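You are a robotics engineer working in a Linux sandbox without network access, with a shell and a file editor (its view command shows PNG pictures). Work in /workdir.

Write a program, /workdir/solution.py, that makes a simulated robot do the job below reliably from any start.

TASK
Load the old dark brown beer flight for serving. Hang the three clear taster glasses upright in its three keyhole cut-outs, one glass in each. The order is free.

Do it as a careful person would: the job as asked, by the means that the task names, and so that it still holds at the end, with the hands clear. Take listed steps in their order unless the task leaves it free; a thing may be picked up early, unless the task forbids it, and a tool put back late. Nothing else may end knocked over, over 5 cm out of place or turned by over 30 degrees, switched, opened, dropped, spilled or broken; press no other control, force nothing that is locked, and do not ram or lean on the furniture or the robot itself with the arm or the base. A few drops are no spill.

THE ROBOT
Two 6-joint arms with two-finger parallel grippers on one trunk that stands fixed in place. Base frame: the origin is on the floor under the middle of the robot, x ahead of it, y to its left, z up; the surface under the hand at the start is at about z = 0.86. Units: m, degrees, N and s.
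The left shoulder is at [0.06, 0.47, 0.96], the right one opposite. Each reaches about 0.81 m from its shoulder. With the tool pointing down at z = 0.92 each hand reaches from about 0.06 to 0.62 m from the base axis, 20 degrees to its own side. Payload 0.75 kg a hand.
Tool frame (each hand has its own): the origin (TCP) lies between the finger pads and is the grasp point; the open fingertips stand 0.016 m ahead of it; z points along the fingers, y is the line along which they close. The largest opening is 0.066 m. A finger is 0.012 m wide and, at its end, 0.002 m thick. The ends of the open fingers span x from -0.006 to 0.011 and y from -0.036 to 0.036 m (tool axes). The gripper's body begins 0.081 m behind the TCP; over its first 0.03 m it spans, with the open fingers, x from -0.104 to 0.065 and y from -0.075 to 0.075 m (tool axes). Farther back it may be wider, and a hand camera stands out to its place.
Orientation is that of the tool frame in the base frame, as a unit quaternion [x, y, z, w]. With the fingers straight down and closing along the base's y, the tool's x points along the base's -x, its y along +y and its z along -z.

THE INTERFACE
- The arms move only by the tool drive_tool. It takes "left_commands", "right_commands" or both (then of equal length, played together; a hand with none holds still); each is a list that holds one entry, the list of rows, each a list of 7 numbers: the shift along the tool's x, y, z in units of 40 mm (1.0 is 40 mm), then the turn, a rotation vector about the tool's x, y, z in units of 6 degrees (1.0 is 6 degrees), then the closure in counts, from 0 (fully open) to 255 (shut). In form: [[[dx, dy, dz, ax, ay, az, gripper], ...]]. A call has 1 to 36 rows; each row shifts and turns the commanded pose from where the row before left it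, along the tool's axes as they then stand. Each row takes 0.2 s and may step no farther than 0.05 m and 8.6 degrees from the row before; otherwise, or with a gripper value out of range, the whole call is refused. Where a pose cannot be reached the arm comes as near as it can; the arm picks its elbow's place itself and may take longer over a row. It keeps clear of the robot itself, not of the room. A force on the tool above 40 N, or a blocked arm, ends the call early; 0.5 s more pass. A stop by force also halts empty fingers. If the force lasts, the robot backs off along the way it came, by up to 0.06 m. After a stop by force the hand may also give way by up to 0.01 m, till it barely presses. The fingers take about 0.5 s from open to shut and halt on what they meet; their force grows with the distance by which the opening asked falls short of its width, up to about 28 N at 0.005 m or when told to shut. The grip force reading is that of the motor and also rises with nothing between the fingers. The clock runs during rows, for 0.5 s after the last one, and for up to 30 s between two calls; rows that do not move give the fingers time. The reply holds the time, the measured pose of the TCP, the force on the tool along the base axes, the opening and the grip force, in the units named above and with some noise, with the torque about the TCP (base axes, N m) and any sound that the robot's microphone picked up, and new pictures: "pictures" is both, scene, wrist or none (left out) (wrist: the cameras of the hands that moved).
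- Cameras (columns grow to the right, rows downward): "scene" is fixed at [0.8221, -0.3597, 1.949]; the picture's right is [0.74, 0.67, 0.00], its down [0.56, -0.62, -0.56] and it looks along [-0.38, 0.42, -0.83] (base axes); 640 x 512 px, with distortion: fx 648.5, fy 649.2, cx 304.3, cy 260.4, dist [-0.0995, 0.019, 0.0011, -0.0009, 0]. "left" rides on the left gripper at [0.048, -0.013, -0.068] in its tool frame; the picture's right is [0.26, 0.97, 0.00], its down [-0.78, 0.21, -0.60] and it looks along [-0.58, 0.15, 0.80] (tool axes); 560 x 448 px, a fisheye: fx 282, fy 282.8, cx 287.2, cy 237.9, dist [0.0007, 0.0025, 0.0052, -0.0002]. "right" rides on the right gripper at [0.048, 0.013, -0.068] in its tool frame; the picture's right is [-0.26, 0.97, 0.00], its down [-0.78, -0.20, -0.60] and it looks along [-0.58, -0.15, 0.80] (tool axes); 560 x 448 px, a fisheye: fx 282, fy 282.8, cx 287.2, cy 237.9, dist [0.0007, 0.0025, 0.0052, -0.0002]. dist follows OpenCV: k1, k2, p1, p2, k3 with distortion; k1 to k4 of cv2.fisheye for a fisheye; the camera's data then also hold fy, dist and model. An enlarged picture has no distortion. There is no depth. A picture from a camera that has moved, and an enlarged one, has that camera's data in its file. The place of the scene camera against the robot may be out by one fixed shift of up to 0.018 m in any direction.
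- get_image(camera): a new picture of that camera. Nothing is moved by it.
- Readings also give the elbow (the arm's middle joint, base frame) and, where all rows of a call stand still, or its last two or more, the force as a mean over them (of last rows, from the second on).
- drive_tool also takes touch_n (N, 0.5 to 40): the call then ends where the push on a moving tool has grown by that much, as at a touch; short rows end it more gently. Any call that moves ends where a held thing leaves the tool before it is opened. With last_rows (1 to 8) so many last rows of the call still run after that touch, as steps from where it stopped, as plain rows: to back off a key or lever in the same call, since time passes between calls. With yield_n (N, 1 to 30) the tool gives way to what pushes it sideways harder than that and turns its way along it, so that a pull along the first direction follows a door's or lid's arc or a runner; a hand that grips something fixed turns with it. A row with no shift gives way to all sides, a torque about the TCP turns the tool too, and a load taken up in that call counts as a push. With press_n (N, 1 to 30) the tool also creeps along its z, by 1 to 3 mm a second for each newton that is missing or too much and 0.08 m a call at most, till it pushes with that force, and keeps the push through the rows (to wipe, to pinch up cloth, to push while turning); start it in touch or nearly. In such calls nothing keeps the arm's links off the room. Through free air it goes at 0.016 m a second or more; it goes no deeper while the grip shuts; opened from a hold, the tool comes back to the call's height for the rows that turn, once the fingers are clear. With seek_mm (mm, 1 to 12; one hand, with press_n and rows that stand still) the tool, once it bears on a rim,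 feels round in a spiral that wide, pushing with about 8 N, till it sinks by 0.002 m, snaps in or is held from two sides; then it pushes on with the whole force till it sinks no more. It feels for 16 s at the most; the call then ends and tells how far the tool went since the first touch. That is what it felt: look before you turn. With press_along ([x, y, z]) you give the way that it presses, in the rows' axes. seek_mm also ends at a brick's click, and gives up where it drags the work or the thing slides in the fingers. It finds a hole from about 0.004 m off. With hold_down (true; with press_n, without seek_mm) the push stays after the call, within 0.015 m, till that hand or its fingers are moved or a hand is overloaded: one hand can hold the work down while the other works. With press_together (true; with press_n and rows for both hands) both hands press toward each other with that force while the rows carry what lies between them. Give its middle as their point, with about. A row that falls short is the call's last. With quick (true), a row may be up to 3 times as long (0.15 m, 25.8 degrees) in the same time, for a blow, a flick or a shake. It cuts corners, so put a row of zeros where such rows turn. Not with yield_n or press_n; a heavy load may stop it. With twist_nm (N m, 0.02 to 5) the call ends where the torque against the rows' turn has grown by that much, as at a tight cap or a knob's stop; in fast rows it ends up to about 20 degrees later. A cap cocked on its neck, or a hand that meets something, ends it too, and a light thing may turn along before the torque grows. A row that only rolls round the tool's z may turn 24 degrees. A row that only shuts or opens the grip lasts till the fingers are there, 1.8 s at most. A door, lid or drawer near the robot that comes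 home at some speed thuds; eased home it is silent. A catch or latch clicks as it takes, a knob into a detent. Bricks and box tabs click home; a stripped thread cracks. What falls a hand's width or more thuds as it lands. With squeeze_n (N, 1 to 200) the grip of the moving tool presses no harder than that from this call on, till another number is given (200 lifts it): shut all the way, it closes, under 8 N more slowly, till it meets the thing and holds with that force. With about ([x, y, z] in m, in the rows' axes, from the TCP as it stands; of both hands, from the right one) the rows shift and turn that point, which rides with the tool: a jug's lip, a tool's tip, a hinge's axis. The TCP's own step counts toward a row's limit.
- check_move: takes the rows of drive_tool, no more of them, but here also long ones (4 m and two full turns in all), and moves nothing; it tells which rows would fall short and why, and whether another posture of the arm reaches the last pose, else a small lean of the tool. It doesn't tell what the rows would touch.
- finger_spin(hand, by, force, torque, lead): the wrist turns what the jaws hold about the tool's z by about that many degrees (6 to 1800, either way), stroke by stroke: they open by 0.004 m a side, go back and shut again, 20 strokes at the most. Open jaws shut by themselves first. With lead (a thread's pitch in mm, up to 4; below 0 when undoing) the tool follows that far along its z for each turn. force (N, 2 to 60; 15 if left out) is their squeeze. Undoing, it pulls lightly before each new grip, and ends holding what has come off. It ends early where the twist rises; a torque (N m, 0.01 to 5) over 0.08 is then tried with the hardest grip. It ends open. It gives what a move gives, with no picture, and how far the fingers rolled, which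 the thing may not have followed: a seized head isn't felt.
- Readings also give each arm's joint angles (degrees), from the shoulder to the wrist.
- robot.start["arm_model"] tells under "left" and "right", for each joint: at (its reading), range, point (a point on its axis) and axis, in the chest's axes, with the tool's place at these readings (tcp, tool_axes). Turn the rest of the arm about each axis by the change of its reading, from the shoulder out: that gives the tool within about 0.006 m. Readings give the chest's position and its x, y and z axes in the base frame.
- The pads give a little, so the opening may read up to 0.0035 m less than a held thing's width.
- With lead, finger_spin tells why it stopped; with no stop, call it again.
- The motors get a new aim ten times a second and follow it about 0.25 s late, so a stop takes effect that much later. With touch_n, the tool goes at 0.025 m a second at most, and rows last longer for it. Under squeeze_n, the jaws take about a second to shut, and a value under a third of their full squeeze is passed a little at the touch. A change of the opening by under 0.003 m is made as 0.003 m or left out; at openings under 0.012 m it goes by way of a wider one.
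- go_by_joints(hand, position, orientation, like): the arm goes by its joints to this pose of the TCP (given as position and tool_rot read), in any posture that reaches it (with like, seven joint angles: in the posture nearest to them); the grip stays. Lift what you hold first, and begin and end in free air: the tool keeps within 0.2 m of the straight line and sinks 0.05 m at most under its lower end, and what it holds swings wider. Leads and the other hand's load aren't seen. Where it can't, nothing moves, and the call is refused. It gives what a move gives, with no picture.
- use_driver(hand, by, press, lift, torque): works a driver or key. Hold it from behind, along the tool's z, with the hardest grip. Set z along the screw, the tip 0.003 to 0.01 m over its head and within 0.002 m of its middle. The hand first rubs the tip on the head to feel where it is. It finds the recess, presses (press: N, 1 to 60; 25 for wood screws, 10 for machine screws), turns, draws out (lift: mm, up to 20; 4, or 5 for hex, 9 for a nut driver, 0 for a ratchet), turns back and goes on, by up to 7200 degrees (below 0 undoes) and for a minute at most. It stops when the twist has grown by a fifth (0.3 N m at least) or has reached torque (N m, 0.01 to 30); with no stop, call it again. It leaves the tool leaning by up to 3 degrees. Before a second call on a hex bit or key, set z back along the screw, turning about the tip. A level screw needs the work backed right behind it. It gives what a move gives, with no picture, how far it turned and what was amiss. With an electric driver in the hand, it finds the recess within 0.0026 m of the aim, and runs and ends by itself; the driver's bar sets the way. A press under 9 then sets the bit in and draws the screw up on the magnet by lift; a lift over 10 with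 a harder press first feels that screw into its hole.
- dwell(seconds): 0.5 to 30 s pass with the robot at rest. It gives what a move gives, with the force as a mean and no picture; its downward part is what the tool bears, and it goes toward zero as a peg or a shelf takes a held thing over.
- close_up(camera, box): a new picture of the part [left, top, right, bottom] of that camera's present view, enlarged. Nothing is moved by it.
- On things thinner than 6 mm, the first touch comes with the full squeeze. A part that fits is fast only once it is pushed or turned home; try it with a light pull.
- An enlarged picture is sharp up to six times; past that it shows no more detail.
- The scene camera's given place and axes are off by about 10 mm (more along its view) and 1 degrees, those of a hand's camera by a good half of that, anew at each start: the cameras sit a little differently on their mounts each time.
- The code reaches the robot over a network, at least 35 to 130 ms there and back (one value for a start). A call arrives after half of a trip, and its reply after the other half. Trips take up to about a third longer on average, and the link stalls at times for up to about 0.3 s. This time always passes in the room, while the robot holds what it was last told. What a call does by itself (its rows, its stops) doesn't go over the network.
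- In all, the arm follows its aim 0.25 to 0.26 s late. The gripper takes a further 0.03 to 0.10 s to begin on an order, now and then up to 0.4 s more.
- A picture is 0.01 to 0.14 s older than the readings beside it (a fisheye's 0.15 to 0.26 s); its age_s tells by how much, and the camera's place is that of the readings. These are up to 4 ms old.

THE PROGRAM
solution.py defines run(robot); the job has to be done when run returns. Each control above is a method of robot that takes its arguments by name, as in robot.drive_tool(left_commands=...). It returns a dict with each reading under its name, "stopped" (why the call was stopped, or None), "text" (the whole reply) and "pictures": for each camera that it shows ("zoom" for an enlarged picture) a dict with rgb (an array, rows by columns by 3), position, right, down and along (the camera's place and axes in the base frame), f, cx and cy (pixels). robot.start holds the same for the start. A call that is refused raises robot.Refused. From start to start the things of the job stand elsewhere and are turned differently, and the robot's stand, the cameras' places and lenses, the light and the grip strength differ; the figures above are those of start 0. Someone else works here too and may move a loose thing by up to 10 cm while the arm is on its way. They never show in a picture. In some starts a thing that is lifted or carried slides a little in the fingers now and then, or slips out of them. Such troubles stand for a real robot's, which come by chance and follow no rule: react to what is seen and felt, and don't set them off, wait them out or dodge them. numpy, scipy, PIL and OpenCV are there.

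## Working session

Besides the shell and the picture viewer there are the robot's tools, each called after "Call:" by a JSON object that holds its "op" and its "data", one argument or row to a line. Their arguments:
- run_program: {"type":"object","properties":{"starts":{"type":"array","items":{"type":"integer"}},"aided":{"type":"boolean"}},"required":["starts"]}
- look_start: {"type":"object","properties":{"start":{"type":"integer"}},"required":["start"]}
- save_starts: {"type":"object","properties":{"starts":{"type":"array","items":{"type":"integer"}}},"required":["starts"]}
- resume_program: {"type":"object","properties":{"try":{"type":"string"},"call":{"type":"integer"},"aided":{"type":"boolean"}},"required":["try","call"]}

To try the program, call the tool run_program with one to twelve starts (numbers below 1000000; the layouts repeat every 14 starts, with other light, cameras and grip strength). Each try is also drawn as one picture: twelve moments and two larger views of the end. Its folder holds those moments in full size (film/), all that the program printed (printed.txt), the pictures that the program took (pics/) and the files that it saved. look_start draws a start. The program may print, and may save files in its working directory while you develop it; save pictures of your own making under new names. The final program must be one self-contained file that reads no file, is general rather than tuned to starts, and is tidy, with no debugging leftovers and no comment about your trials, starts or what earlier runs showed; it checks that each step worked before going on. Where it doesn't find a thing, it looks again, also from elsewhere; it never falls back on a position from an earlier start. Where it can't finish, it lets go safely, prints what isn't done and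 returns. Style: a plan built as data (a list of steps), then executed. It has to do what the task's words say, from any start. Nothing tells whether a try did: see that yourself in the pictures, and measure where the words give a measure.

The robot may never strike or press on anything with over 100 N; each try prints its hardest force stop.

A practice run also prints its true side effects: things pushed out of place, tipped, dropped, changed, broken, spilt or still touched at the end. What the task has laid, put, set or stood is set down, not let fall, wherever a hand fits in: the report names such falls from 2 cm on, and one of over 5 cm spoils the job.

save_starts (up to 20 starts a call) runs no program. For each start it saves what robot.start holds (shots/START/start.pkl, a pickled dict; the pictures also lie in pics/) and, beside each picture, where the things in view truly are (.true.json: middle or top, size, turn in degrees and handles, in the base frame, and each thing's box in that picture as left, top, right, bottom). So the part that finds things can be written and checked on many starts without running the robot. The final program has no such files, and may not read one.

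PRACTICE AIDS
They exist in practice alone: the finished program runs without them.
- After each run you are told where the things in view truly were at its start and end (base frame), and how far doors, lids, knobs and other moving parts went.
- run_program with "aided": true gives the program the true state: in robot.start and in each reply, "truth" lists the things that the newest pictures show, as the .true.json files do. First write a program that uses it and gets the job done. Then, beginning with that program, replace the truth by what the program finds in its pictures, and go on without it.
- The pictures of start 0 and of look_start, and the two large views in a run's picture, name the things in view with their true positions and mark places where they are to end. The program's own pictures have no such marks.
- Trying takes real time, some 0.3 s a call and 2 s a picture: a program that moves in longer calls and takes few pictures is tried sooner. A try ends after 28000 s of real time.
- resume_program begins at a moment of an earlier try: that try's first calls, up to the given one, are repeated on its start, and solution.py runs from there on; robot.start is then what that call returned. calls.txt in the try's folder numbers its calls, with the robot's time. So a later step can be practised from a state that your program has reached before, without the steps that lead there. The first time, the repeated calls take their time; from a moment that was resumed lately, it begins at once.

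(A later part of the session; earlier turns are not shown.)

Call:
{"op": "resume_program", "data": {
  "try": "018_start26",
  "call": 152,
  "aided": true
}}

```text
start 26: the program ran to its end; ended at 429 s after 50 calls; force stops 0; side effects: glass tipped; picture: runs/022_start26/film.png
truly, at the start (base frame, m): taster glass middle [0.441, 0.289, 0.913], turned -132.0 degrees; old beer flight first keyhole top [0.552, 0.14, 0.906], turned -90.0 degrees; taster glass middle [0.305, 0.064, 0.913], turned -28.0 degrees; old beer flight second keyhole top [0.552, 0.05, 0.906], turned -90.0 degrees; taster glass middle [0.344, -0.17, 0.913], turned -167.0 degrees; old beer flight third keyhole top [0.551, -0.04, 0.906], turned -90.0 degrees; small-headed carriage bolt middle [0.525, -0.083, 0.917], turned -90.0 degrees; grimy carriage bolt middle [0.527, 0.184, 0.917], turned -90.0 degrees; old beer flight middle [0.583, 0.05, 0.959], turned -90.0 degrees; grimy carriage bolt middle [0.641, -0.075, 0.917], turned -90.0 degrees; grimy carriage bolt middle [0.643, 0.183, 0.917], turned -90.0 degrees
truly, at the end (base frame, m): taster glass middle [0.4, 0.275, 0.887], turned -86.0 degrees; old beer flight first keyhole top [0.552, 0.14, 0.906], turned -90.0 degrees; taster glass middle [0.551, 0.05, 0.965], turned -10.0 degrees; taster glass middle [0.551, -0.04, 0.96], turned 178.0 degrees
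truly, parts that move: top supply drawer slides from 0 (shut) to 360 (open) mm: 0 at the start, 0 to 0 on the way, 0 at the end; top tool drawer slides from 0 (shut) to 360 (open) mm: 0 at the start, 0 to 0 on the way, 0 at the end
STEP pick_up left #25
#28 Looking again, because the glass is not where it was.
STEP pick_up left #32
#35 Looking again, because the glass is not where it was.
STEP pick_up left #39
#42 Looking again, because the glass is not where it was.
#46 Looking again, because no glass was found that an arm can bring to a free keyhole.
#48 Looking again, because no glass was found that an arm can bring to a free keyhole.
#50 Looking again, because no glass was found that an arm can bring to a free keyhole.
#50 Not done: 1 of the three keyholes got no glass.
```

Call:
{"op": "resume_program", "data": {
  "try": "011_start11",
  "call": 32,
  "aided": true
}}

```text
start 11: the program ran to its end; ended at 577 s after 249 calls; force stops 0; side effects: none; picture: runs/023_start11/film.png
truly, at the start (base frame, m): taster glass middle [0.536, 0.385, 0.913], turned 97.0 degrees; taster glass middle [0.354, 0.069, 0.913], turned 129.0 degrees; taster glass middle [0.588, -0.054, 0.913], turned -102.0 degrees; old beer flight third keyhole top [0.601, 0.06, 0.906], turned -90.0 degrees; small-headed carriage bolt middle [0.575, 0.017, 0.917], turned -90.0 degrees; work light button middle [0.51, 0.468, 1.153], slid to -0.0 (shut 0.0, open 0.002)
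truly, at the end (base frame, m): taster glass middle [0.601, 0.24, 0.963], turned 166.0 degrees; old beer flight first keyhole top [0.602, 0.24, 0.906], turned -90.0 degrees; taster glass middle [0.601, 0.149, 0.96], turned -101.0 degrees; old beer flight second keyhole top [0.602, 0.149, 0.906], turned -90.0 degrees; taster glass middle [0.602, 0.06, 0.963], turned -91.0 degrees; old beer flight third keyhole top [0.601, 0.06, 0.906], turned -90.0 degrees
truly, parts that move: work light button slides from 0 (shut) to 2 (open) mm: -0 at the start, -0 to -0 on the way, -0 at the end; top supply drawer slides from 0 (shut) to 360 (open) mm: 0 at the start, 0 to 0 on the way, 0 at the end; top tool drawer slides from 0 (shut) to 360 (open) mm: 0 at the start, 0 to 0 on the way, 0 at the end; second toolbox latch turns from 0 (shut) to 80 (open) degrees: -0 at the start, -0 to -0 on the way, -0 at the end; first toolbox latch turns from 0 (shut) to 80 (open) degrees: -0 at the start, -0 to -0 on the way, -0 at the end; toolbox handle turns from 0 (shut) to 90 (open) degrees: -0 at the start, -0 to -0 on the way, -0 at the end; toolbox lid turns from 0 (shut) to 100 (open) degrees: -0 at the start, -0 to -0 on the way, -0 at the end; computer power button slides from 0 (shut) to 2 (open) mm: -0 at the start, -0 to -0 on the way, -0 at the end
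STEP pick_up left #142
#249 Done: a glass hangs in each of the three keyholes.
```

```bash
cd /workdir; ls; ls runs | tail -20; wc -l dev/main.py; cat solution.py; cat dev/wrap.py
```

```text
dev
pics
runs
shots
solution.py
start0
017_start19
017_start20
017_start21
018_start22
018_start23
018_start24
018_start25
018_start26
018_start27
018_start28
018_start29
018_start30
018_start31
018_start32
018_start33
019_start30
020_start26
021_start11
022_start26
023_start11
1080 dev/main.py
import sys; sys.path.insert(0,'/workdir/dev')
from wrap import run
import sys,pickle,time,traceback; sys.path.insert(0,'/workdir/dev')
import numpy as np, cv2
import main as M
np.set_printoptions(precision=1,suppress=True,linewidth=220)
KNOWN=('stopped','text','time','chest position','chest axes','truth','pictures','taken','stops so far')
import builtins
LOG=[]
def print(*a):
    LOG.append(' '.join(str(x) for x in a))
def loud(*a):
    print(*a); builtins.print(*a)
class Proxy:
    def __init__(s,r): s.r=r; s.start=r.start; s.Refused=r.Refused; s.n=0; s.things={}; s.truth=r.start.get('truth',[]); s.state=r.start; s.fits=[]; s.glasses=None
    def __getattr__(s,name):
        def f(**kw):
            r=getattr(s.r,name)(**kw); s.n+=1
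            if 'left_position' in r: s.state=r
            if 'truth' in r: s.truth=r['truth']
            if name!='close_up':
                for line in r['text'].split('\n'):
                    k=line.split(':')[0]
                    if line and k not in KNOWN and not k.startswith(('left_','right_','left joints','right joints','picture')): loud(f'  #{s.n} LINE',line[:160])
            return r
        return f
import os
KNOCK=os.path.exists('/workdir/dev/KNOCK')
def knock(P):
    """practice only: tip one glass over"""
    job=M.Job(P); rng=np.random.default_rng(int(abs(P.start['left_position'][0])*1e4+abs(P.start['right_position'][1])*1e4))
    G=[np.array(t['centre']) for t in P.truth if 'glass' in t['name']]
    hole=[np.array(t['centre']) for t in P.truth if 'second keyhole' in t['name']][0]
    for arm in job.arms: arm.leap(arm.post(0.27,10,70)); arm.park()
    while True:
        k=rng.integers(len(G)); a=rng.uniform(0,2*np.pi); d=M.ring(a); g=G[k]; arm=min(job.arms,key=lambda A:M.norm(A.shoulder-g))
        end=g+0.13*d; rel=end-hole
        if rel[1]>0.24 or rel[0]<-0.28 or (rel[0]>-0.1) or any(M.norm(g+t*d-o)<0.085 for t in (-0.06,0.05,0.1,0.14) for j,o in enumerate(G) if j!=k): continue
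        b=arm.bearing(g); poses=[M.stance(g+t*d,b,M.rad(60),0.0,z) for t,z in ((-0.07,1.03),(-0.07,0.962),(0.012,0.962),(0.012,1.03))]
        if max(M.norm(arm.wrist(p)) for p in poses)<0.58: break
    loud('KNOCK',g,round(np.degrees(a)))
    arm.jaws(255); arm.travel(poses[0]); arm.move(poses[1],step=0.012); arm.move(poses[2],step=0.012); arm.move(poses[3],step=0.012); arm.jaws(0); arm.park()
    P.get_image(camera='scene'); loud('NOW',[(t['centre'],t['tilt']) for t in P.truth if 'glass' in t['name']])
    P.start=dict(P.state,arm_model=P.start['arm_model'])
def run(robot):
    P=Proxy(robot); fit0=M.View.fit
    def fit(v,shape,p,R,doubt,*a,**k):
        f=fit0(v,shape,p,R,doubt,*a,**k); who=sys._getframe(1).f_code.co_name; up=sys._getframe(2).f_code.co_name
        name=type(shape).__name__; out=f"  #{P.n} t={P.state['time']} {up}/{who} {name[-6:]} s={f.score:.2f} d={(f.p-p)*1000} tilt={np.degrees(f.R[:2,2])}"
        if 'Glass' in name:
            T=[t for t in P.truth if 'glass' in t['name']]
            if T:
                c=f.p+0.0525*f.R[:,2]; t=min(T,key=lambda t:np.linalg.norm(t['centre']-c))
                out+=f" E={(c-t['centre'])*1000} true={t['centre']} {t['tilt']}"
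        if name=='Flight':
            for t in P.truth:
                if t['name']=='old beer flight':
                    Rt=M.turn(np.radians(t['yaw']+90)*M.UP); out+=f" E={(f.p-np.r_[t['centre'][:2],0.969]+Rt@[0.031,0,0])*1000} true={t['centre'][:2]} {t['yaw']}"
        if who=='see_load': out+=f" w={[P.state[x+'_width'] for x in ('left','right')]}"
        if not (who in('find_flight','<listcomp>') and f.score<0.48 or who=='find_glasses' and f.score<0.36): print(out)
        P.fits.append(dict(n=P.n,who=who,up=up,shape=name,picture=v.picture,eye=v.eye,axes=v.axes,p=p,R=R,doubt=doubt,args=(a,k),fit=tuple(f),truth=P.truth,state={k:x for k,x in P.state.items() if k not in('pictures','text','truth','arm_model')}))
        return f
    M.View.fit=fit
    move0=M.Arm.move
    def move(A,*g,**k):
        n=P.n; move0(A,*g,**k)
        if k.get('within') or k.get('step',1)<0.007: print(f"     move {A.side} calls={P.n-n} miss={(A.pose()[0]-g[-1][0])*1000} w={P.state[A.side+'_width']} J={P.state[A.side+'_joint angles'][4:]} F={P.state[A.side+'_ft_force']}")
    M.Arm.move=move
    plan0=M.Planner.plan
    def plan(pl):
        t=time.time(); steps=plan0(pl)
        print('PLAN',f'{time.time()-t:.1f}s',np.round(pl.job.flight[0]*1000),'shift',pl.job.scene_shift*1000,'mounts',[a.mount*1000 for a in pl.job.arms])
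        for s in steps:
            if s.heading is not None: print('    ',s.action,s.arm.side,np.round(np.array(s.place)*1000) if not np.isscalar(s.place) else s.place,round(np.degrees(s.heading)),round(np.degrees(s.pitch)),*([round(np.degrees(s.roll)),s.draw] if s.draw is not None else []))
        return steps
    M.Planner.plan=plan
    for name in ('fetch','hang','stand','lower','check','take','pick_up'):
        def wrap(f,name):
            def g(job,step,*a):
                (loud if name=='take' and step.action=='check' or name=='pick_up' else print)('STEP',name,step.arm.side,f'#{P.n}'); return f(job,step,*a)
            return g
        setattr(M.Job,name,wrap(getattr(M.Job,name),name))
    M.print=lambda *a: loud(f'#{P.n}',*a)
    if KNOCK: knock(P)
    try: M.run(P)
    finally:
        pickle.dump(P.fits,open('fits.pkl','wb')); open('log.txt','w').write('\n'.join(LOG)+'\n')
```

```bash
cd /workdir; sed -n 1,420p dev/main.py
```

```text
"""Hang the three taster glasses in the keyholes of the old dark beer flight.

The scene camera finds the flight and the glasses. From that a list of steps is planned: which arm
takes which glass to which keyhole, and from where. Each glass is gripped from the side under its
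rim and lowered into its keyhole, both guided by the hand's camera. A step that fails its check
raises Setback; the hands are then cleared, and the rest is planned from a fresh look.

A pose is a pair (position, rotation matrix) in the base frame.
"""
import contextlib
import functools
import itertools
from collections import namedtuple

import cv2
import numpy as np
from scipy.spatial.transform import Rotation as Rot

rad = np.radians
UP = np.array([0.0, 0.0, 1.0])
LEVEL = np.eye(3)

BENCH = 0.86
BOARD = BENCH + 0.109       # top of the flight
SEAT = -0.0605              # foot of a hung glass, from the top of the flight
GRIP = 0.080                # TCP over the foot of a held glass
WAIST = 0.060               # the same for a glass that is picked up from its side
SHY = 0.003                 # TCP short of its axis, so that the open fingers have room round it
CARRY = BENCH + 0.225       # TCP height at which a held glass clears the standing ones
REACH = 0.597               # shoulder to wrist, a little short of a straight elbow
STRAIGHT = rad(46)          # with less bend in the elbow, friction may read as a force of 40 N
HOME = 0.27, 10, 70         # distance, inward bearing and pitch of the hand's pose close before its shoulder
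SQUEEZE = 20
UPRIGHT = rad(6.0)          # a hung glass that leans more is seated anew
ROUNDS = 15

Step = namedtuple('Step', 'action arm place heading pitch roll draw', defaults=(None,) * 6)
Fit = namedtuple('Fit', 'score p R')


class Setback(Exception):
    """A step did not go as planned."""


# ---------------------------------------------------------------------------------- geometry

def norm(v):
    return np.sqrt((v * v).sum(-1))


def unit(v):
    return v / (norm(v)[..., None] + 1e-9)


def ring(angle):
    return np.stack([np.cos(angle), np.sin(angle), 0 * angle], -1)


def turn(vector):
    return Rot.from_rotvec(vector).as_matrix()


def between(a, b):
    """The rotation vector that takes direction a to direction b."""
    axis = np.cross(a, b)
    return unit(axis) * np.arctan2(norm(axis), a @ b)


def azimuth(v):
    return np.arctan2(v[..., 1], v[..., 0])


def lean(R):
    return norm(between(R[:, 2], UP))


def tool_axes(heading, pitch):
    """Fingers along the heading, pitched down, closing level, with the camera below them."""
    z = np.cos(pitch)[..., None] * ring(heading) - np.sin(pitch)[..., None] * UP
    y = np.broadcast_to(ring(heading + np.pi / 2), z.shape)
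    return np.stack([np.cross(y, z), y, z], -1)


def stance(point, heading, pitch, back=0.0, z=None):
    """The tool pose that faces a point from some way back, at its height or at z."""
    p = point - np.asarray(back)[..., None] * ring(heading)
    if z is not None:
        p[..., 2] = z
    return p, tool_axes(heading, pitch)


def on_side(heading):
    """The axes of a fallen glass with its rim toward the heading."""
    return turn(heading * UP) @ turn([0, np.arccos(Glass.TAPER), 0])


# ------------------------------------------------------------------------------------ vision

class View:
    """A picture with its camera. Glass is bright and old wood dark in green; fine lines are bright in grain."""

    def __init__(self, picture, shift):
        self.picture, self.fisheye = picture, picture.get('model') == 'fisheye'
        self.eye = picture['position'] + shift
        self.axes = Rot.from_matrix(np.array([picture[k] for k in ('right', 'down', 'along')]).T).as_matrix()
        self.size = np.array(picture['rgb'].shape[1::-1])
        red, green, blue = np.moveaxis(picture['rgb'].astype(np.float32), -1, 0)
        light = (red + green + blue) / 3 + 25
        grain = abs(cv2.Laplacian(cv2.GaussianBlur(np.log(light), (0, 0), 0.6), cv2.CV_32F))
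        self.layers = {'green': (green - (red + blue) / 2) / light, 'light': np.log(light),
                       'grain': np.log(cv2.GaussianBlur(grain, (0, 0), 1) + 0.01)}

    def project(self, q):
        c = self.picture
        k = [float(v) for v in c.get('dist', np.zeros(5))]
        x, y, z = np.moveaxis(q, -1, 0)
        if self.fisheye:
            r = np.hypot(x, y) + 1e-9
            t = np.arctan2(r, z)
            s = t * t
            gain = t / r * (1 + s * (k[0] + s * (k[1] + s * (k[2] + s * k[3]))))
            x, y = x * gain, y * gain
        else:
            x, y = x / np.maximum(z, 0.01), y / np.maximum(z, 0.01)
            s = x * x + y * y
            gain = 1 + s * (k[0] + s * (k[1] + s * k[4]))
            x, y = (x * gain + 2 * k[2] * x * y + k[3] * (s + 2 * x * x),
                    y * gain + 2 * k[3] * x * y + k[2] * (s + 2 * y * y))
        return x * c['f'] + c['cx'], y * c.get('fy', c['f']) + c['cy']

    def pixels(self, points):
        return np.stack(self.project((points - self.eye) @ self.axes), -1)

    def score(self, shape, p, R, gap):
        """For each pose, how well the shape's outline parts bright from dark, gap pixels each way."""
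        eye = np.einsum('nij,ni->nj', R, self.eye - p)[:, None].astype(np.float32)
        to_camera = (R.transpose(0, 2, 1) @ self.axes).astype(np.float32)
        votes = []
        for layer, contrast, *probes in shape.probes(eye, gap / self.picture['f']):
            if (layer, gap) not in self.layers:
                self.layers[layer, gap] = cv2.GaussianBlur(self.layers[layer], (0, 0), 0.6 * gap)
            bright, dark = (cv2.remap(self.layers[layer, gap], *self.project(np.float32(x - eye) @ to_camera),
                                      cv2.INTER_LINEAR, borderValue=np.nan) for x in probes)
            votes.append(np.tanh((bright - dark) / contrast))
        return np.nan_to_num(np.concatenate(votes, 1)).mean(1)

    def doubt(self, p, shift, sway=0.0, slide=0.0, spin=0.0):
        """Standard errors of a pose at p: the camera shifts and sways, the thing slides and spins."""
        rows = [np.r_[np.cross(e, p - self.eye), e] * rad(sway) for e in np.eye(3)]
        own = np.r_[np.hypot(shift, slide), np.hypot(shift, slide), shift, 0, 0, rad(spin)]
        return np.linalg.qr(np.r_[rows, np.diag(own)])[1]

    def fit(self, shape, p, R, doubt, gap=2, taken=()):
        """The best pose near (p, R) and off the taken places, from several runs of differential evolution."""
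        rng, fits = np.random.default_rng(0), []
        for spread, coarse in ((1, 1.5), (2, 1.5), (2, 1.5), (2, 2.5)):
            x = rng.normal(size=(2000, len(doubt)))
            for blur in np.repeat(np.geomspace(coarse * gap, gap, 3), 8).tolist():
                twist = spread * x @ doubt
                ps, Rs = p + twist[:, :3], turn(twist[:, 3:]) @ R
                score = self.score(shape, ps, Rs, blur) - sum(norm((ps - other)[:, :2]) < 0.03 for other in taken)
                order = np.argsort(0.004 * (x * x).sum(1) - score)[:36]
                a, b, c = x[rng.choice(order, size=(3, 280))]
                x = np.r_[x[order], a + 0.6 * (b - c) + 0.005 * rng.normal(size=a.shape)]
            fits.append(Fit(score[order[0]], ps[order[0]], Rs[order[0]]))
        return max(fits, key=lambda fit: fit.score)

    def swivel(self, rotation, about):
        self.eye, self.axes = about + rotation @ (self.eye - about), rotation @ self.axes

    def in_line(self, a, b):
        """Whether two points cover each other in this picture, to within the radius of a glass."""
        return norm(np.cross(unit(a - self.eye), b - self.eye)) < 0.028

    def scan(self, shape, z, step, yaws, count, attitude=LEVEL):
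        """The most promising places of a shape anywhere on a level plane."""
        grid = np.meshgrid(np.arange(0.18, 0.85, step), np.arange(-0.6, 0.6, step), yaws)
        x, y, yaw = (a.ravel() for a in grid)
        p = np.c_[x, y, np.full(len(x), z)]
        pixels = self.pixels(p)
        shown = ((pixels > 0) & (pixels < self.size)).all(1)
        p, R = p[shown], turn(yaw[shown, None] * UP) @ attitude
        gap = max(2, round(0.8 * step * self.picture['f'] / np.percentile(norm(p - self.eye), 20)))
        score = np.concatenate([self.score(shape, p[i:i + 2000], R[i:i + 2000], gap) for i in range(0, len(p), 2000)])
        for _ in range(count):
            best = score.argmax()
            yield p[best], R[best]
            score[norm(p - p[best]) < 0.05] = -1


def across(points, tangent, outward, eye):
    """The direction in which an outline is left, as seen from the eye."""
    normal = unit(np.cross(tangent, points - eye))
    return normal * np.sign((normal * outward).sum(-1, keepdims=True))


class Glass:
    """A tapered glass with its origin at its foot. It shows its rim, its wall and its thick base."""
    RADIUS, HEIGHT = 0.033, 0.105
    RIM, RIM_Z, BEAD = 0.0319, 0.1038, 0.002
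    INSIDE, OUTSIDE, TAPER = 0.019, 0.021, 0.118
    BASE, BASE_Z = 0.0199, 0.0081

    def graze(self, eye, radius):
        return np.arccos(np.clip((radius + self.TAPER * eye[..., 2]) / norm(eye[..., :2]), -1, 1))

    def wall(self, eye, radius, heights):
        """Points up both sides of the wall as the eye sees it, and the way out from them."""
        up, height = np.float32(UP), np.float32(np.tile(heights, 2))[:, None]
        side = ring(azimuth(eye) + self.graze(eye, radius) * np.repeat(np.float32([-1, 1]), len(heights)))
        wall = (radius + self.TAPER * height) * side + height * up
        return wall, across(wall, self.TAPER * side + up, side, eye)

    def probes(self, eye, gap):
        up = np.float32(UP)
        angle = np.linspace(0, 2 * np.pi, 20, endpoint=False, dtype=np.float32)
        out = ring(azimuth(eye) + angle)
        along = np.cross(up, out)
        rim = self.RIM * out + self.RIM_Z * up
        off_rim = across(rim, along, out, eye)
        wall, off_wall = self.wall(eye, self.INSIDE, np.linspace(0.015, 0.095, 8))
        far = np.float32(np.cos(angle) < np.cos(self.graze(eye, self.INSIDE)))[..., None]
        base = self.BASE * out + self.BASE_Z * far * up
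        off_base = across(base, along, out, eye)
        d = gap * norm(eye - 0.05 * up)[..., None]
        yield ('green', 0.015, np.concatenate([rim, rim, wall - d * off_wall, base - d * off_base], 1),
               np.concatenate([rim + (d + self.BEAD) * off_rim, rim - (d + self.BEAD) * off_rim,
                               wall + d * off_wall, base + d * off_base], 1))


class NearGlass(Glass):
    """From close by, the outside of the wall also shows as a fine line."""

    def probes(self, eye, gap):
        yield from super().probes(eye, gap)
        wall, off = self.wall(eye, self.OUTSIDE, np.linspace(0.008, 0.09, 12))
        off = 2 * gap * norm(wall - eye)[..., None] * off
        yield 'grain', 0.6, np.concatenate([wall, wall], 1), np.concatenate([wall + off, wall - off], 1)


class Flight:
    """The board with its origin on top of the middle keyhole and its slots open toward -x."""
    FRONT, BACK, HALF, THICK, FILLET = -0.049, 0.111, 0.150, 0.020, 0.003
    HOLES, HOLE, SLOT, NECK = (0.09, 0.0, -0.09), 0.029, 0.025, -0.017
    BOLTS, HEAD = ((-0.027, -0.133), (-0.025, 0.135), (0.091, 0.133), (0.089, -0.125)), 0.0105

    def __init__(self):
        cuts = [self.HALF] + [y + s * self.SLOT for y in self.HOLES for s in (1, -1)] + [-self.HALF]
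        edges = [((self.BACK, -self.HALF), (self.BACK, self.HALF), (1, 0), 12)]
        edges += [((self.FRONT, a), (self.FRONT, b), (-1, 0), 4) for a, b in zip(cuts[::2], cuts[1::2])]
        for s in (1, -1):
            edges += [((self.FRONT, s * self.HALF), (self.BACK, s * self.HALF), (0, s), 10)]
            edges += [((self.FRONT, y + s * self.SLOT), (self.NECK, y + s * self.SLOT), (0, -s), 3) for y in self.HOLES]
        outline = [([*p, 0], [*out, 0]) for a, b, out, n in edges for p in np.linspace(a, b, 2 * n + 1)[1::2]]
        outline += [(self.HOLE * o + (0, y, 0), -o) for y in self.HOLES for o in ring(rad(np.linspace(-100, 100, 8)))]
        heads = [(self.HEAD * o + (*bolt, 0.001), o) for bolt in self.BOLTS for o in ring(np.arange(6) * np.pi / 3)]
        self.outline, self.out = np.float32(outline).transpose(1, 0, 2)
        self.heads, self.head_out = np.float32(heads).transpose(1, 0, 2)

    def probes(self, eye, gap):
        up = np.float32(UP)
        facing = np.float32(((eye - self.outline) * self.out).sum(-1, keepdims=True) > 0)
        edge = self.outline - self.FILLET * (self.out + up) - facing * (self.THICK - 2 * self.FILLET) * up
        off_edge = across(edge, np.cross(up, self.out), self.out, eye)
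        off_head = across(self.heads, np.cross(up, self.head_out), self.head_out, eye)
        d = gap * norm(edge - eye)[..., None]
        e = np.minimum(gap * norm(self.heads - eye)[..., None], 0.004)
        yield ('green', 0.03, np.concatenate([edge + (self.FILLET + d) * off_edge, self.heads - e * off_head], 1),
               np.concatenate([edge + (self.FILLET - d) * off_edge, self.heads + e * off_head], 1))


class Fingers:
    """The outline of the open fingertips in the tool frame."""
    CORNERS = np.array([[14.3, 44.8, -10], [9.0, 33.3, 16.5], [-1.1, 32.9, 15.7], [-11.7, 35.7, -15]]) / 1000

    def __init__(self):
        edges = [(s, a * (1, s, 1), b * (1, s, 1), n) for s in (1, -1)
                 for a, b, n in zip(self.CORNERS, self.CORNERS[1:], (8, 5, 8))]
        outline = [(p, s * unit(a - b)) for s, a, b, n in edges for p in np.linspace(a, b, 2 * n + 1)[1::2]]
        self.outline, self.along = np.float32(outline).transpose(1, 0, 2)

    def probes(self, eye, gap):
        off = gap * np.cross(self.along, self.outline - eye)
        off *= (gap * norm(self.outline - eye) / norm(off))[..., None]
        yield 'light', 0.5, self.outline + off, self.outline - off


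GLASS, NEAR_GLASS, FLIGHT, FINGERS = Glass(), NearGlass(), Flight(), Fingers()
# How a hung glass may lie: it shifts a little, and rocks about the top of the board.
IN_KEYHOLE = np.r_[0.0025 * np.eye(6)[:3], [rad(3.5) * np.r_[np.cross(e, SEAT * UP), e] for e in LEVEL[:2]]]


# -------------------------------------------------------------------------------------- arms

class Arm:
    """One arm. Its joints trail their command by friction, so paths are sent with that lag added."""

    def __init__(self, job, side):
        self.job, self.side = job, side
        self.inward = -1 if side == 'left' else 1
        model = job.state['arm_model'][side]
        shoulder, elbow, wrist = np.array(model['point'])[1::2]
        self.shoulder = shoulder + job.state['chest position']
        self.upper, self.fore, self.hand = norm(np.array([elbow - shoulder, wrist - elbow, model['tcp'] - wrist]))
        self.aim = None                     # the commanded joint angles, once they are known
        self.closure = 0
        self.extra_lag = np.zeros((2, 6))
        self.mount = np.zeros(3)            # true less given place of the camera, in tool axes
        self.twist = LEVEL                  # turns the hand from how it is read to how it truly lies
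        self.load = None                    # foot and axis of the held glass, in the tool frame
        self.stooped = None                 # while it reaches for a fallen glass, the pose it came down from
        self.bench = BENCH                  # height of the bench as this hand last saw it

    def pose(self):
        state = self.job.state
        return np.array(state[self.side + '_position']), self.twist @ Rot.from_quat(state[self.side + '_tool_rot']).as_matrix()

    def glass(self):
        """Foot and axis of the held glass."""
        p, R = self.pose()
        return p + R @ self.load[0], R @ self.load[1]

    def view(self):
        picture = self.job.robot.get_image(camera=self.side)['pictures'][self.side]
        p, R = self.pose()
        view = View(picture, self.twist.T @ R @ self.mount)
        view.swivel(self.twist, p)
        return view

    def correct(self, view, fit, rotation):
        """Put this much of how a thing seems turned down to the hand's reading. Returns the fit without it."""
        p = self.pose()[0]
        self.twist = rotation @ self.twist
        view.swivel(rotation, p)
        return Fit(fit.score, p + rotation @ (fit.p - p), rotation @ fit.R)

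    def bearing(self, p):
        return azimuth(p - self.shoulder)

    def wrist(self, pose):
        return pose[0] - self.hand * pose[1][..., 2] @ self.twist - self.shoulder

    def joints(self, pose):
        """Bearing and rise of the upper arm, bend of the elbow and the three wrist angles."""
        w = self.wrist(pose)
        bend = np.arccos(np.clip((norm(w) ** 2 - self.upper ** 2 - self.fore ** 2) / (2 * self.upper * self.fore), -1, 1))
        rise = (np.arctan2(w[..., 2], norm(w[..., :2]))
                + np.arctan2(self.fore * np.sin(bend), self.upper + self.fore * np.cos(bend)))
        M = np.swapaxes(tool_axes(azimuth(w), bend - rise), -1, -2) @ self.twist.T @ pose[1]
        return np.stack([azimuth(w), rise, bend, azimuth(M[..., 2]), np.arccos(np.clip(M[..., 2, 2], -1, 1)),
                         np.arctan2(M[..., 2, 1], -M[..., 2, 0])], -1)

    def place(self, q):
        """The pose that is read at these joint angles."""
        fore = tool_axes(q[0], q[2] - q[1])
        R = fore @ Rot.from_euler('ZYZ', q[3:]).as_matrix()
        elbow = self.shoulder + self.upper * tool_axes(q[0], -q[1])[:, 2]
        return elbow + self.fore * fore[:, 2] + self.hand * R[:, 2], R

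    def lag(self, q):
        """How far each joint trails when it goes up and when it goes down."""
        lever = self.upper * np.cos(q[1]) + self.fore * np.cos(q[2] - q[1])
        load = 0.3 * (self.load is not None)
        return rad([[0.15, 5.2 * lever + load, 0.1, 0.3, 0.2, 0.2],
                    [-0.15, load - 0.1, -0.85, -0.3, -0.3, -0.2]]) + self.extra_lag

    def send(self, path, **options):
        """Command these joint angles, one a row. Returns whether the arm could take them all."""
        for part in (path[i:i + 36] for i in range(0, len(path), 36)):
            poses = [self.place(q) for q in [self.aim] + part]
            rows = [[*(p1 - p) @ R / 0.04, *Rot.from_matrix(R.T @ R1).as_rotvec(degrees=True) / 6, self.closure]
                    for (p, R), (p1, R1) in zip(poses, poses[1:])]
            reply = self.job.command('drive_tool', **{self.side + '_commands': [np.array(rows).tolist()]}, **options)
            self.aim = None if reply['stopped'] or 'out of reach' in reply['text'] else part[-1]
            if reply['stopped']:
                raise Setback(f"the {self.side} arm was stopped: {reply['stopped']}")
            if self.aim is None:
                return False
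        return True

    def leap(self, pose):
        """Go by the joints. This also tells what the commanded pose is."""
        self.job.command('go_by_joints', hand=self.side, position=pose[0].tolist(),
                         orientation=Rot.from_matrix(self.twist.T @ pose[1]).as_quat().tolist(),
                         like=self.job.state[self.side + '_joint angles'])
        self.aim = self.joints(pose)

    def follow(self, path, step=0.025, learn=3):
        """Drive through the joint angles, in rows no longer than step. The first few joints learn from the miss."""
        if self.aim is None:
            self.leap(self.pose())
        here = self.joints(self.pose())
        lag, way, rows = self.aim - here, np.zeros(6), []
        for a, b in zip([here] + path, path):
            (p, R), (p1, R1) = self.place(a), self.place(b)
            count = max(norm(p1 - p) / step, Rot.from_matrix(R.T @ R1).magnitude() / 0.09, abs(b - a).max() / 0.14,
                        abs(b - a)[2] / 0.035 * (b[2] < STRAIGHT))
            moving = abs(b - a) > rad(0.03)
            way = np.where(moving, np.sign(b - a), way)
            before, lag = lag, np.where(moving, np.where(b > a, *self.lag(b)), lag)
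            if abs(lag - before).max() > rad(0.4):
                rows.append(a + before + 0.85 * (lag - before))
            rows += list(np.linspace(a, b, int(count) + 2)[1:] + lag)
        taken = self.send(rows + rows[-1:])
        if norm(self.pose()[0] - self.place(path[-1])[0]) > 0.025:
            self.aim = None
            raise Setback(f'the {self.side} arm fell short')
        if taken:
            surprise = rows[-1] - self.joints(self.pose()) - self.lag(path[-1])
            went = np.array([way > 0, way < 0]) & (np.arange(6) < learn)
            self.extra_lag = np.clip(self.extra_lag + 0.7 * went * surprise, -rad(0.7), rad(0.7))

    def move(self, *goals, step=0.025, within=None, free=3):
        """Straight lines through the goals; then, if asked, settle to within so much of the last.

        free tells how many joints, from the shoulder out, are sure to meet no resistance.
        """
        path, (p, R) = [], self.pose()
        for p1, R1 in goals:
            if norm(self.wrist((p1, R1))) > REACH + 0.006:
```

```bash
cd /workdir; sed -n 420,760p dev/main.py
```

```text
            if norm(self.wrist((p1, R1))) > REACH + 0.006:
                raise Setback(f'the {self.side} arm cannot reach that far')
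            start, end = turn(-self.bearing(p) * UP) @ R, turn(-self.bearing(p1) * UP) @ R1
            spin = Rot.from_matrix(start.T @ end).as_rotvec()
            for t in np.linspace(0, 1, int(max(1.1 * norm(p1 - p) / step, norm(spin) / 0.07)) + 2)[1:]:
                point = p + t * (p1 - p)
                path.append(self.joints((point, turn(self.bearing(point) * UP) @ start @ turn(t * spin))))
            p, R = p1, R1
        self.follow(path, step, free)
        for _ in range(5 if within else 0):
            q, miss = self.joints(self.pose()), p - self.pose()[0]
            if norm(miss * (1, 1, 0.5)) < within or (free < 3 and norm(miss) > 0.008):
                break
            slope = np.array([self.place(q + 1e-4 * e)[0] - self.place(q)[0] for e in np.eye(6)[:3]]) / 1e-4
            change = np.linalg.solve(slope.T, miss)
            change[abs(change) * norm(slope * (1, 1, 0.5)) < 0.55 * within] = 0
            self.follow([q + np.r_[change, 0, 0, 0]], step, free)

    def flex(self):
        """Bend a nearly straight elbow. It takes turns with the shoulder, so that their friction does not add up."""
        q = self.joints(self.pose())
        if q[2] < STRAIGHT:
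            self.follow([q + rad([0, 9, -0.2, 0, 0, 0])], 0.012, 0)
            self.follow([q + rad([0, 8.8, 13, 0, 0, 0])], 0.012, 0)

    def carry_to(self, goal):
        """A long move at height. Where the wrist would pass its singularity, the hand dips over it."""
        here = self.pose()
        if self.joints(here)[3] * self.joints(goal)[3] < 0:
            middle = (here[0] + goal[0]) / 2
            self.move(stance(middle, self.bearing(middle), rad(50)))
        self.move(goal)

    def jaws(self, closure):
        if self.aim is None:
            self.leap(self.pose())
        self.closure = closure
        self.send([self.aim] * 4, squeeze_n=SQUEEZE)
        return self.job.state[self.side + '_width']

    def facing(self, point, heading, pitch, back, z=None):
        """A stance, pitched less where the arm would not reach it otherwise."""
        poses = [stance(point, heading, pitch - flatter, back, z) for flatter in rad(np.arange(0, 40, 2))]
        return next((pose for pose in poses if norm(self.wrist(pose)) < REACH), poses[0])

    def post(self, distance, inward, pitch, heading=None):
        """A pose high over the bench, given from the shoulder."""
        bearing = self.inward * rad(inward)
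        return stance(self.shoulder + distance * ring(bearing), bearing if heading is None else heading,
                      rad(pitch), z=BENCH + 0.24)

    def travel(self, goal):
        """A long move with empty fingers. To or from the rest, it leads close past the shoulder."""
        resting = any(self.inward * self.bearing(p) < -rad(60) for p, _ in (self.pose(), goal))
        self.move(*[self.post(*HOME)] * resting, goal, step=0.035)

    def stoop(self, step):
        """The poses that lead down to a fallen glass, from high up and drawn toward the shoulder to astride it."""
        backs = np.array([0.16, 0.1, 0.05, 0.035, SHY + 0.012 * abs(step.roll)])
        p, R = stance(np.zeros(3), step.roll, step.pitch, backs)
        drawn = np.outer([1, 0.5, 0, 0, 0], step.draw * ring(self.bearing(step.place)))
        axes = on_side(step.heading)
        return [(point, axes @ R) for point in step.place + p @ axes.T - drawn]

    def straighten(self):
        """Take a stooped hand back the way it came."""
        p, R = self.pose()
        if p[2] < BENCH + 0.15:
            self.move((p + max(BENCH + 0.075 - p[2], 0.005) * UP, R), self.stooped, step=0.012)
        self.follow([self.joints(self.post(*HOME))])
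        self.stooped = None

    def park(self):
        """Rest out to the side, where the arm hides nothing from the scene camera."""
        rest = self.post(0.27, -80, 70)
        if norm(self.pose()[0] - rest[0]) > 0.03:
            self.travel(rest)


# ---------------------------------------------------------------------------------- planning

class Planner:
    """Chooses arms, order, headings and pitch so that the hand reaches and touches nothing else."""
    SWINGS = rad(np.arange(-87, 88, 6))
    PITCHES = (30, 25, 20, 15)
    # The hand as balls in the tool frame: centre and radius.
    BALLS = np.array([(x, s * y, z, r) for s in (1, -1) for x, y, z, r in (
        (4, 35, 11, 5), (3, 37, -8, 7), (8, 41, -28, 9), (15, 45, -55, 11), (18, 60, -96, 17), (-15, 60, -96, 17),
        (18, 30, -96, 17), (46, 12, -85, 22), (-82, 0, -113, 30), (0, 0, -130, 40), (0, 0, -180, 40))]) / 1000
    # Room to keep out of, as boxes in the flight's frame: the board, the work light to its left and
    # the other flight to its right.
    BOXES = np.array([[(FLIGHT.FRONT, -FLIGHT.HALF, -1), (FLIGHT.BACK, FLIGHT.HALF, 0.004)],
                      [(-0.1, 0.285, 0.155), (1, 1, 1)], [(-0.055, -1, -1), (1, -0.345, 0.016)]])

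    def __init__(self, job):
        self.job = job
        self.glasses = [tuple(p) for p in job.standing]
        self.feet = {*self.glasses, *(tuple(job.seat(hole)) for hole in job.filled)}
        self.feet = self.feet.union(*(self.outline(*glass) for glass in job.fallen))
        self.holes = [i for i in range(3) if i not in job.filled]
        self.access = functools.cache(self.access)

    def clearance(self, pose, feet, hung=False):
        """The least gap between the hand and the glasses or boxes. A hung glass has the fingers just over the board."""
        balls = pose[0][:, None] + self.BALLS[:, :3] @ pose[1].transpose(0, 2, 1)
        gaps = [np.stack([norm(balls[..., :2] - foot[:2]) - GLASS.RADIUS, balls[..., 2] - foot[2] - GLASS.HEIGHT], -1)
                for foot in feet]
        local = (balls - self.job.flight[0]) @ self.job.flight[1] + np.outer(hung * (self.BALLS[:, 2] > -0.06), UP)
        gaps += [np.maximum(low - local, local - high) for low, high in self.BOXES]
        return np.min([norm(np.maximum(gap, 0)) - self.BALLS[:, 3] for gap in gaps], (0, 2))

    def access(self, arm, pitch, foot, feet):
        """Cost and heading of the best way to a glass at foot, with other glasses at feet."""
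        foot, pitch, job = np.array(foot), rad(pitch), self.job
        heading = arm.bearing(foot) + self.SWINGS
        hung = foot[2] > BENCH + 0.02
        grip = foot + GRIP * UP
        if hung:
            low = [stance(grip, heading, pitch, back) for back in (0, 0.02, 0.04)]
            high = [stance(grip, heading, pitch, z=BOARD + GRIP + 0.012),
                    stance(grip - 0.12 * job.flight[1][:, 0], heading, pitch, z=CARRY)]
        else:
            gate = job.gate(foot, heading)
            low = [stance(grip, heading, pitch, t * gate) for t in np.linspace(0, 1, 5)]
            high = [stance(grip, heading, pitch, gate, z) for z in (BENCH + 0.15, CARRY)]
        clear = np.min([self.clearance(pose, np.array(feet), hung) for pose in low], 0)
        stretch = np.array([norm(arm.wrist(pose)) for pose in low + high])
        q = np.degrees([arm.joints(pose) for pose in low + high])
        crook = q[..., 4].min(0)
        wanted, square = (0.02, 0.3) if hung else (0.04, np.clip(job.depth(foot) / 0.1 + 0.8, 0, 1.5))
        cost = ((4 * np.maximum(1 - clear / wanted, 0)) ** 2 + (np.maximum(stretch.max(0) - 0.56, 0) / 0.009) ** 2
                + (np.maximum(22 - crook, 0) / 4) ** 2 + (self.SWINGS / rad(25)) ** 2 + 0.3 * (self.SWINGS * arm.inward > 0)
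                + square * ((heading - azimuth(job.flight[1][:, 0])) / rad(12)) ** 2)
        for failed in job.failures:
            if failed.arm is arm and norm(failed.place - foot) < 0.03:
                cost += 3 + 4 * np.exp(-((heading - failed.heading) / rad(12)) ** 2)
        able = ((clear > 0.002) & (stretch.max(0) < REACH) & (stretch.min(0) > 0.15) & (crook > 11)
                & (q[..., 4].max(0) < 100) & (abs(q[..., [3, 5]]).max((0, 2)) < 160) & (np.ptp(q[..., 3], axis=0) < 170))
        cost = np.where(able, cost, np.inf)
        return cost.min(), heading[cost.argmin()]

    def transfer(self, source, target, feet, hole=None):
        """The cheapest way for one arm to take a glass to a keyhole or to a place on the bench."""
        options = []
        for arm, pitch in itertools.product(self.job.arms, self.PITCHES):
            (first, take), (second, give) = (self.access(arm, pitch, foot, feet) for foot in (source, target))
            action, place = ('stand', np.array(target)) if hole is None else ('hang', hole)
            steps = [Step('fetch', arm, np.array(source), take, rad(pitch)),
                     Step(action, arm, place, give, rad(pitch)), Step('park', arm)]
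            options.append((first + second + (30 - pitch) / 3, steps))
        return min(options, key=lambda option: option[0])

    def free_spots(self, feet):
        p, R = self.job.flight
        spots = [p + R @ (x, y, BENCH - BOARD) for x in (-0.15, -0.2) for y in np.arange(-0.24, 0.19, 0.06)]
        return [tuple(spot) for spot in spots if all(norm(spot - foot) > 0.11 for foot in feet)]

    def deliver(self, glass, hole, feet):
        """One glass into one keyhole: at one go, or else by way of a free spot on the bench."""
        seat = tuple(self.job.seat(hole))
        options = [self.transfer(glass, seat, feet, hole)]
        for spot in self.free_spots(feet) if options[0][0] > 25 else []:
            (first, bring), (second, hang) = self.transfer(glass, spot, feet), self.transfer(spot, seat, feet, hole)
            options.append((first + second + 25, bring + hang))
        return min(options, key=lambda option: option[0])

    def outline(self, waist, heading):
        """Feet of upright glasses, sunk into the bench, that take up the room of a fallen one."""
        return {tuple(waist + t * ring(heading) - 0.065 * UP) for t in (-0.04, 0, 0.03)}

    def stooping(self, step, feet):
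        """The cost of one way down to a fallen glass."""
        arm = step.arm
        down = tuple(map(np.array, zip(*arm.stoop(step))))
        stretch, q = norm(arm.wrist(down)).max(), arm.joints(down)
        failures = [failed for failed in self.job.failures if failed[:2] == step[:2] and norm(failed.place - step.place) < 0.03]
        if (stretch > REACH or q[:, 4].min() < rad(15) or q[:, 4].max() > rad(120) or len(failures) > 2
                or abs(q[:, [3, 5]]).max() > rad(168) or np.ptp(q[:, 5]) > rad(90)):
            return np.inf
        swing = tuple(map(np.array, zip(*map(arm.place, np.linspace(arm.joints(arm.post(*HOME)), q[0], 10)))))
        clear = min(self.clearance(down, np.array(feet)).min(), self.clearance(swing, np.array(feet)).min() - 0.02)
        if clear < 0.004:
            return np.inf
        return ((5 * max(1 - clear / 0.04, 0)) ** 2 + (max(stretch - 0.555, 0) / 0.01) ** 2 + (step.roll / rad(8)) ** 2
                + (step.draw / 0.06) ** 2 + 10 * sum(abs(failed.roll - step.roll) < rad(9) for failed in failures))

    def righting(self, waist, heading):
        """The cheapest way to pick up a fallen glass and stand it on a free spot."""
        feet, options = tuple(sorted(self.feet - self.outline(waist, heading))), [(np.inf, [])]
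        for arm, pitch, roll, draw in itertools.product(self.job.arms, (20, 30, 40), range(-24, 25, 6), range(0, 17, 4)):
            first = Step('pick_up', arm, waist, heading, rad(pitch), rad(roll), draw / 100)
            cost = self.stooping(first, feet)
            for spot in self.free_spots(feet) if cost < np.inf else []:
                more, give = self.access(arm, pitch, spot, feet)
                options.append((cost + more, [first, Step('stand', arm, np.array(spot), give, rad(pitch)), Step('park', arm)]))
        return min(options, key=lambda option: option[0])

    def checks(self):
        """The steps that look at each glass once all three hang."""
        seats = [tuple(self.job.seat(hole)) for hole in range(3)]
        ways = [self.transfer(seat, seat, tuple(sorted(set(seats) - {seat})), hole)[1] for hole, seat in enumerate(seats)]
        return [step for _, hang, park in ways for step in (hang._replace(action='check'), park)]

    def plan(self):
        """The steps that right a fallen glass, or else hang as many as can be hung and check them if that is all."""
        if not self.holes:
            return self.checks()
        for total, steps in itertools.starmap(self.righting, self.job.fallen):
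            if total < np.inf:
                return steps
        for count in range(min(len(self.glasses), len(self.holes)), 0, -1):
            options = []
            for glasses, holes in itertools.product(*(itertools.permutations(x, count) for x in (self.glasses, self.holes))):
                feet = set(self.feet)
                total, steps = 0, []
                for glass, hole in zip(glasses, holes):
                    feet.remove(glass)
                    cost, more = self.deliver(glass, hole, tuple(sorted(feet)))
                    total, steps = total + cost, steps + more + [Step('confirm')]
                    feet.add(tuple(self.job.seat(hole)))
                options.append((total, steps))
            total, steps = min(options, key=lambda option: option[0])
            if total < np.inf:
                return steps + (self.checks() if count == len(self.holes) else [])
        return []


# --------------------------------------------------------------------------------------- job

class Job:
    def __init__(self, robot):
        self.robot, self.state = robot, robot.start
        self.arms = [Arm(self, side) for side in ('left', 'right')]
        self.scene_shift = None     # true less given place of the scene camera
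        self.flight = None
        self.standing = []          # feet of the glasses on the bench
        self.fallen = []            # waist and heading of those that lie on their side
        self.filled = set()         # keyholes with a glass
        self.unsure = {0, 1, 2}     # keyholes where a missing glass may hang
        self.failures = []          # steps that went wrong, to be done another way next time

    def command(self, control, **arguments):
        try:
            self.state = getattr(self.robot, control)(**arguments)
        except self.robot.Refused as refusal:
            raise Setback(f'{control} was refused: {refusal}')
        return self.state

    def seat(self, hole, flight=None, z=SEAT):
        p, R = flight or self.flight
        return p + R @ (0, FLIGHT.HOLES[hole], z)

    def depth(self, p):
        """How far a point lies behind the flight's front edge."""
        return (p - self.flight[0]) @ self.flight[1][:, 0] - FLIGHT.FRONT

    def gate(self, foot, heading):
        """How far before a glass the hand comes down. Among the things at the back it stays low."""
        slope = np.maximum(ring(heading) @ self.flight[1][:, 0], 0.5)
        return np.maximum(0.075, (self.depth(foot) + 0.14) / slope)

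    def note_flight(self, fit):
        self.flight = np.r_[fit.p[:2], BOARD], turn(azimuth(fit.R[:, 0]) * UP)

    # Looking

    def scene(self, round_point=None, view=None):
        """A scene picture, or a close-up round a point of the given one."""
        shift = np.zeros(3) if self.scene_shift is None else self.scene_shift
        if round_point is None:
            return View(self.robot.get_image(camera='scene')['pictures']['scene'], shift)
        half = np.array([1.25, 1]) * 0.09 * view.picture['f'] / norm(round_point - view.eye)
        middle = np.clip(view.pixels(round_point), half, view.size - half)
        box = np.r_[middle - half, middle + half].round().astype(int).tolist()
        return View(self.robot.close_up(camera='scene', box=box)['pictures']['zoom'], shift)

    def views(self):
        """The scene picture first, then pictures from the hands at other places."""
        yield self.scene()
        for arm in self.arms:
            for post in ((0.34, 30, 70), (0.42, 65, 70)):
                arm.travel(arm.post(*post, heading=0.0))
                view = arm.view()
                if self.flight:
                    with contextlib.suppress(Setback):
                        self.see_flight(arm, view, self.flight, 0.015, 0.25)
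                arm.park()
                yield view

    def find_flight(self, view):
        fits = [view.fit(FLIGHT, p, R, view.doubt(p, 0.006, 0.4, 0.004, 2.5))
                for p, R in view.scan(FLIGHT, BOARD, 0.012, rad(np.arange(-40, 41, 10)), 3)]
        best = max(fits, key=lambda fit: fit.score)
        return best if best.score > 0.5 else None

    def find_glasses(self, view, found):
        """Add the loose glasses in this view, standing or fallen, to those already found."""
        def middle(fit):
            return fit.p + 0.05 * fit.R[:, 2]

        def known(fit):
            return any(norm((middle(fit) - other)[:2]) < 0.045 or view.in_line(middle(fit), other)
                       for other in [*map(middle, found), *(self.seat(hole, z=SEAT + 0.05) for hole in self.filled)])

        places = [*view.scan(GLASS, BENCH, 0.005, [0.0], 8),
                  *view.scan(GLASS, BENCH + GLASS.OUTSIDE, 0.008, rad(np.arange(0, 360, 10)), 3, on_side(0.0))]
        fits = [view.fit(GLASS, p, R, view.doubt(p, 0.006, 0.35, 0.002, 4)) for p, R in places
                if not known(Fit(0, p, R))]
        for fit in sorted(fits, key=lambda fit: -fit.score):
            if len(found) + len(self.filled) >= 3 or known(fit) or fit.score < 0.35:
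                continue
            stands = lean(fit.R) < rad(45)
            if not view.fisheye:
                close = self.scene(middle(fit), view)
                p = np.r_[fit.p[:2], BENCH + GLASS.OUTSIDE * (not stands)]
                fit = close.fit(GLASS, p, LEVEL if stands else fit.R, close.doubt(p, 0.006, 0.35, 0, 2), 3)
            if fit.score > (0.45 if stands else 0.5) and abs(fit.p[2] - BENCH) < 0.045 - 0.02 * stands and not known(fit):
                found.append(fit)

    def hangs(self, view, hole):
        """Whether a close-up of this scene picture shows a glass in the keyhole."""
        seat = self.seat(hole)
        fit = self.scene(seat + 0.06 * UP, view).fit(GLASS, seat, LEVEL, IN_KEYHOLE, 3)
        return fit.score > 0.47 and norm(fit.p - SEAT * fit.R[:, 2] - self.seat(hole, z=0)) < 0.025

    def survey(self):
        """Find the flight, the glasses that hang in it and those that are still to be hung."""
        flight, found = None, []
        for view in self.views():
            if not flight:
                flight = self.find_flight(view)
                if flight:
                    self.note_flight(flight)
            self.find_glasses(view, found)
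            for hole in self.unsure - self.filled if flight and not view.fisheye else ():
                if len(found) + len(self.filled) < 3 and self.hangs(view, hole):
                    self.filled.add(hole)
            if flight and len(found) + len(self.filled) >= 3:
                break
        if not flight:
            raise Setback('the old flight was not found')
```

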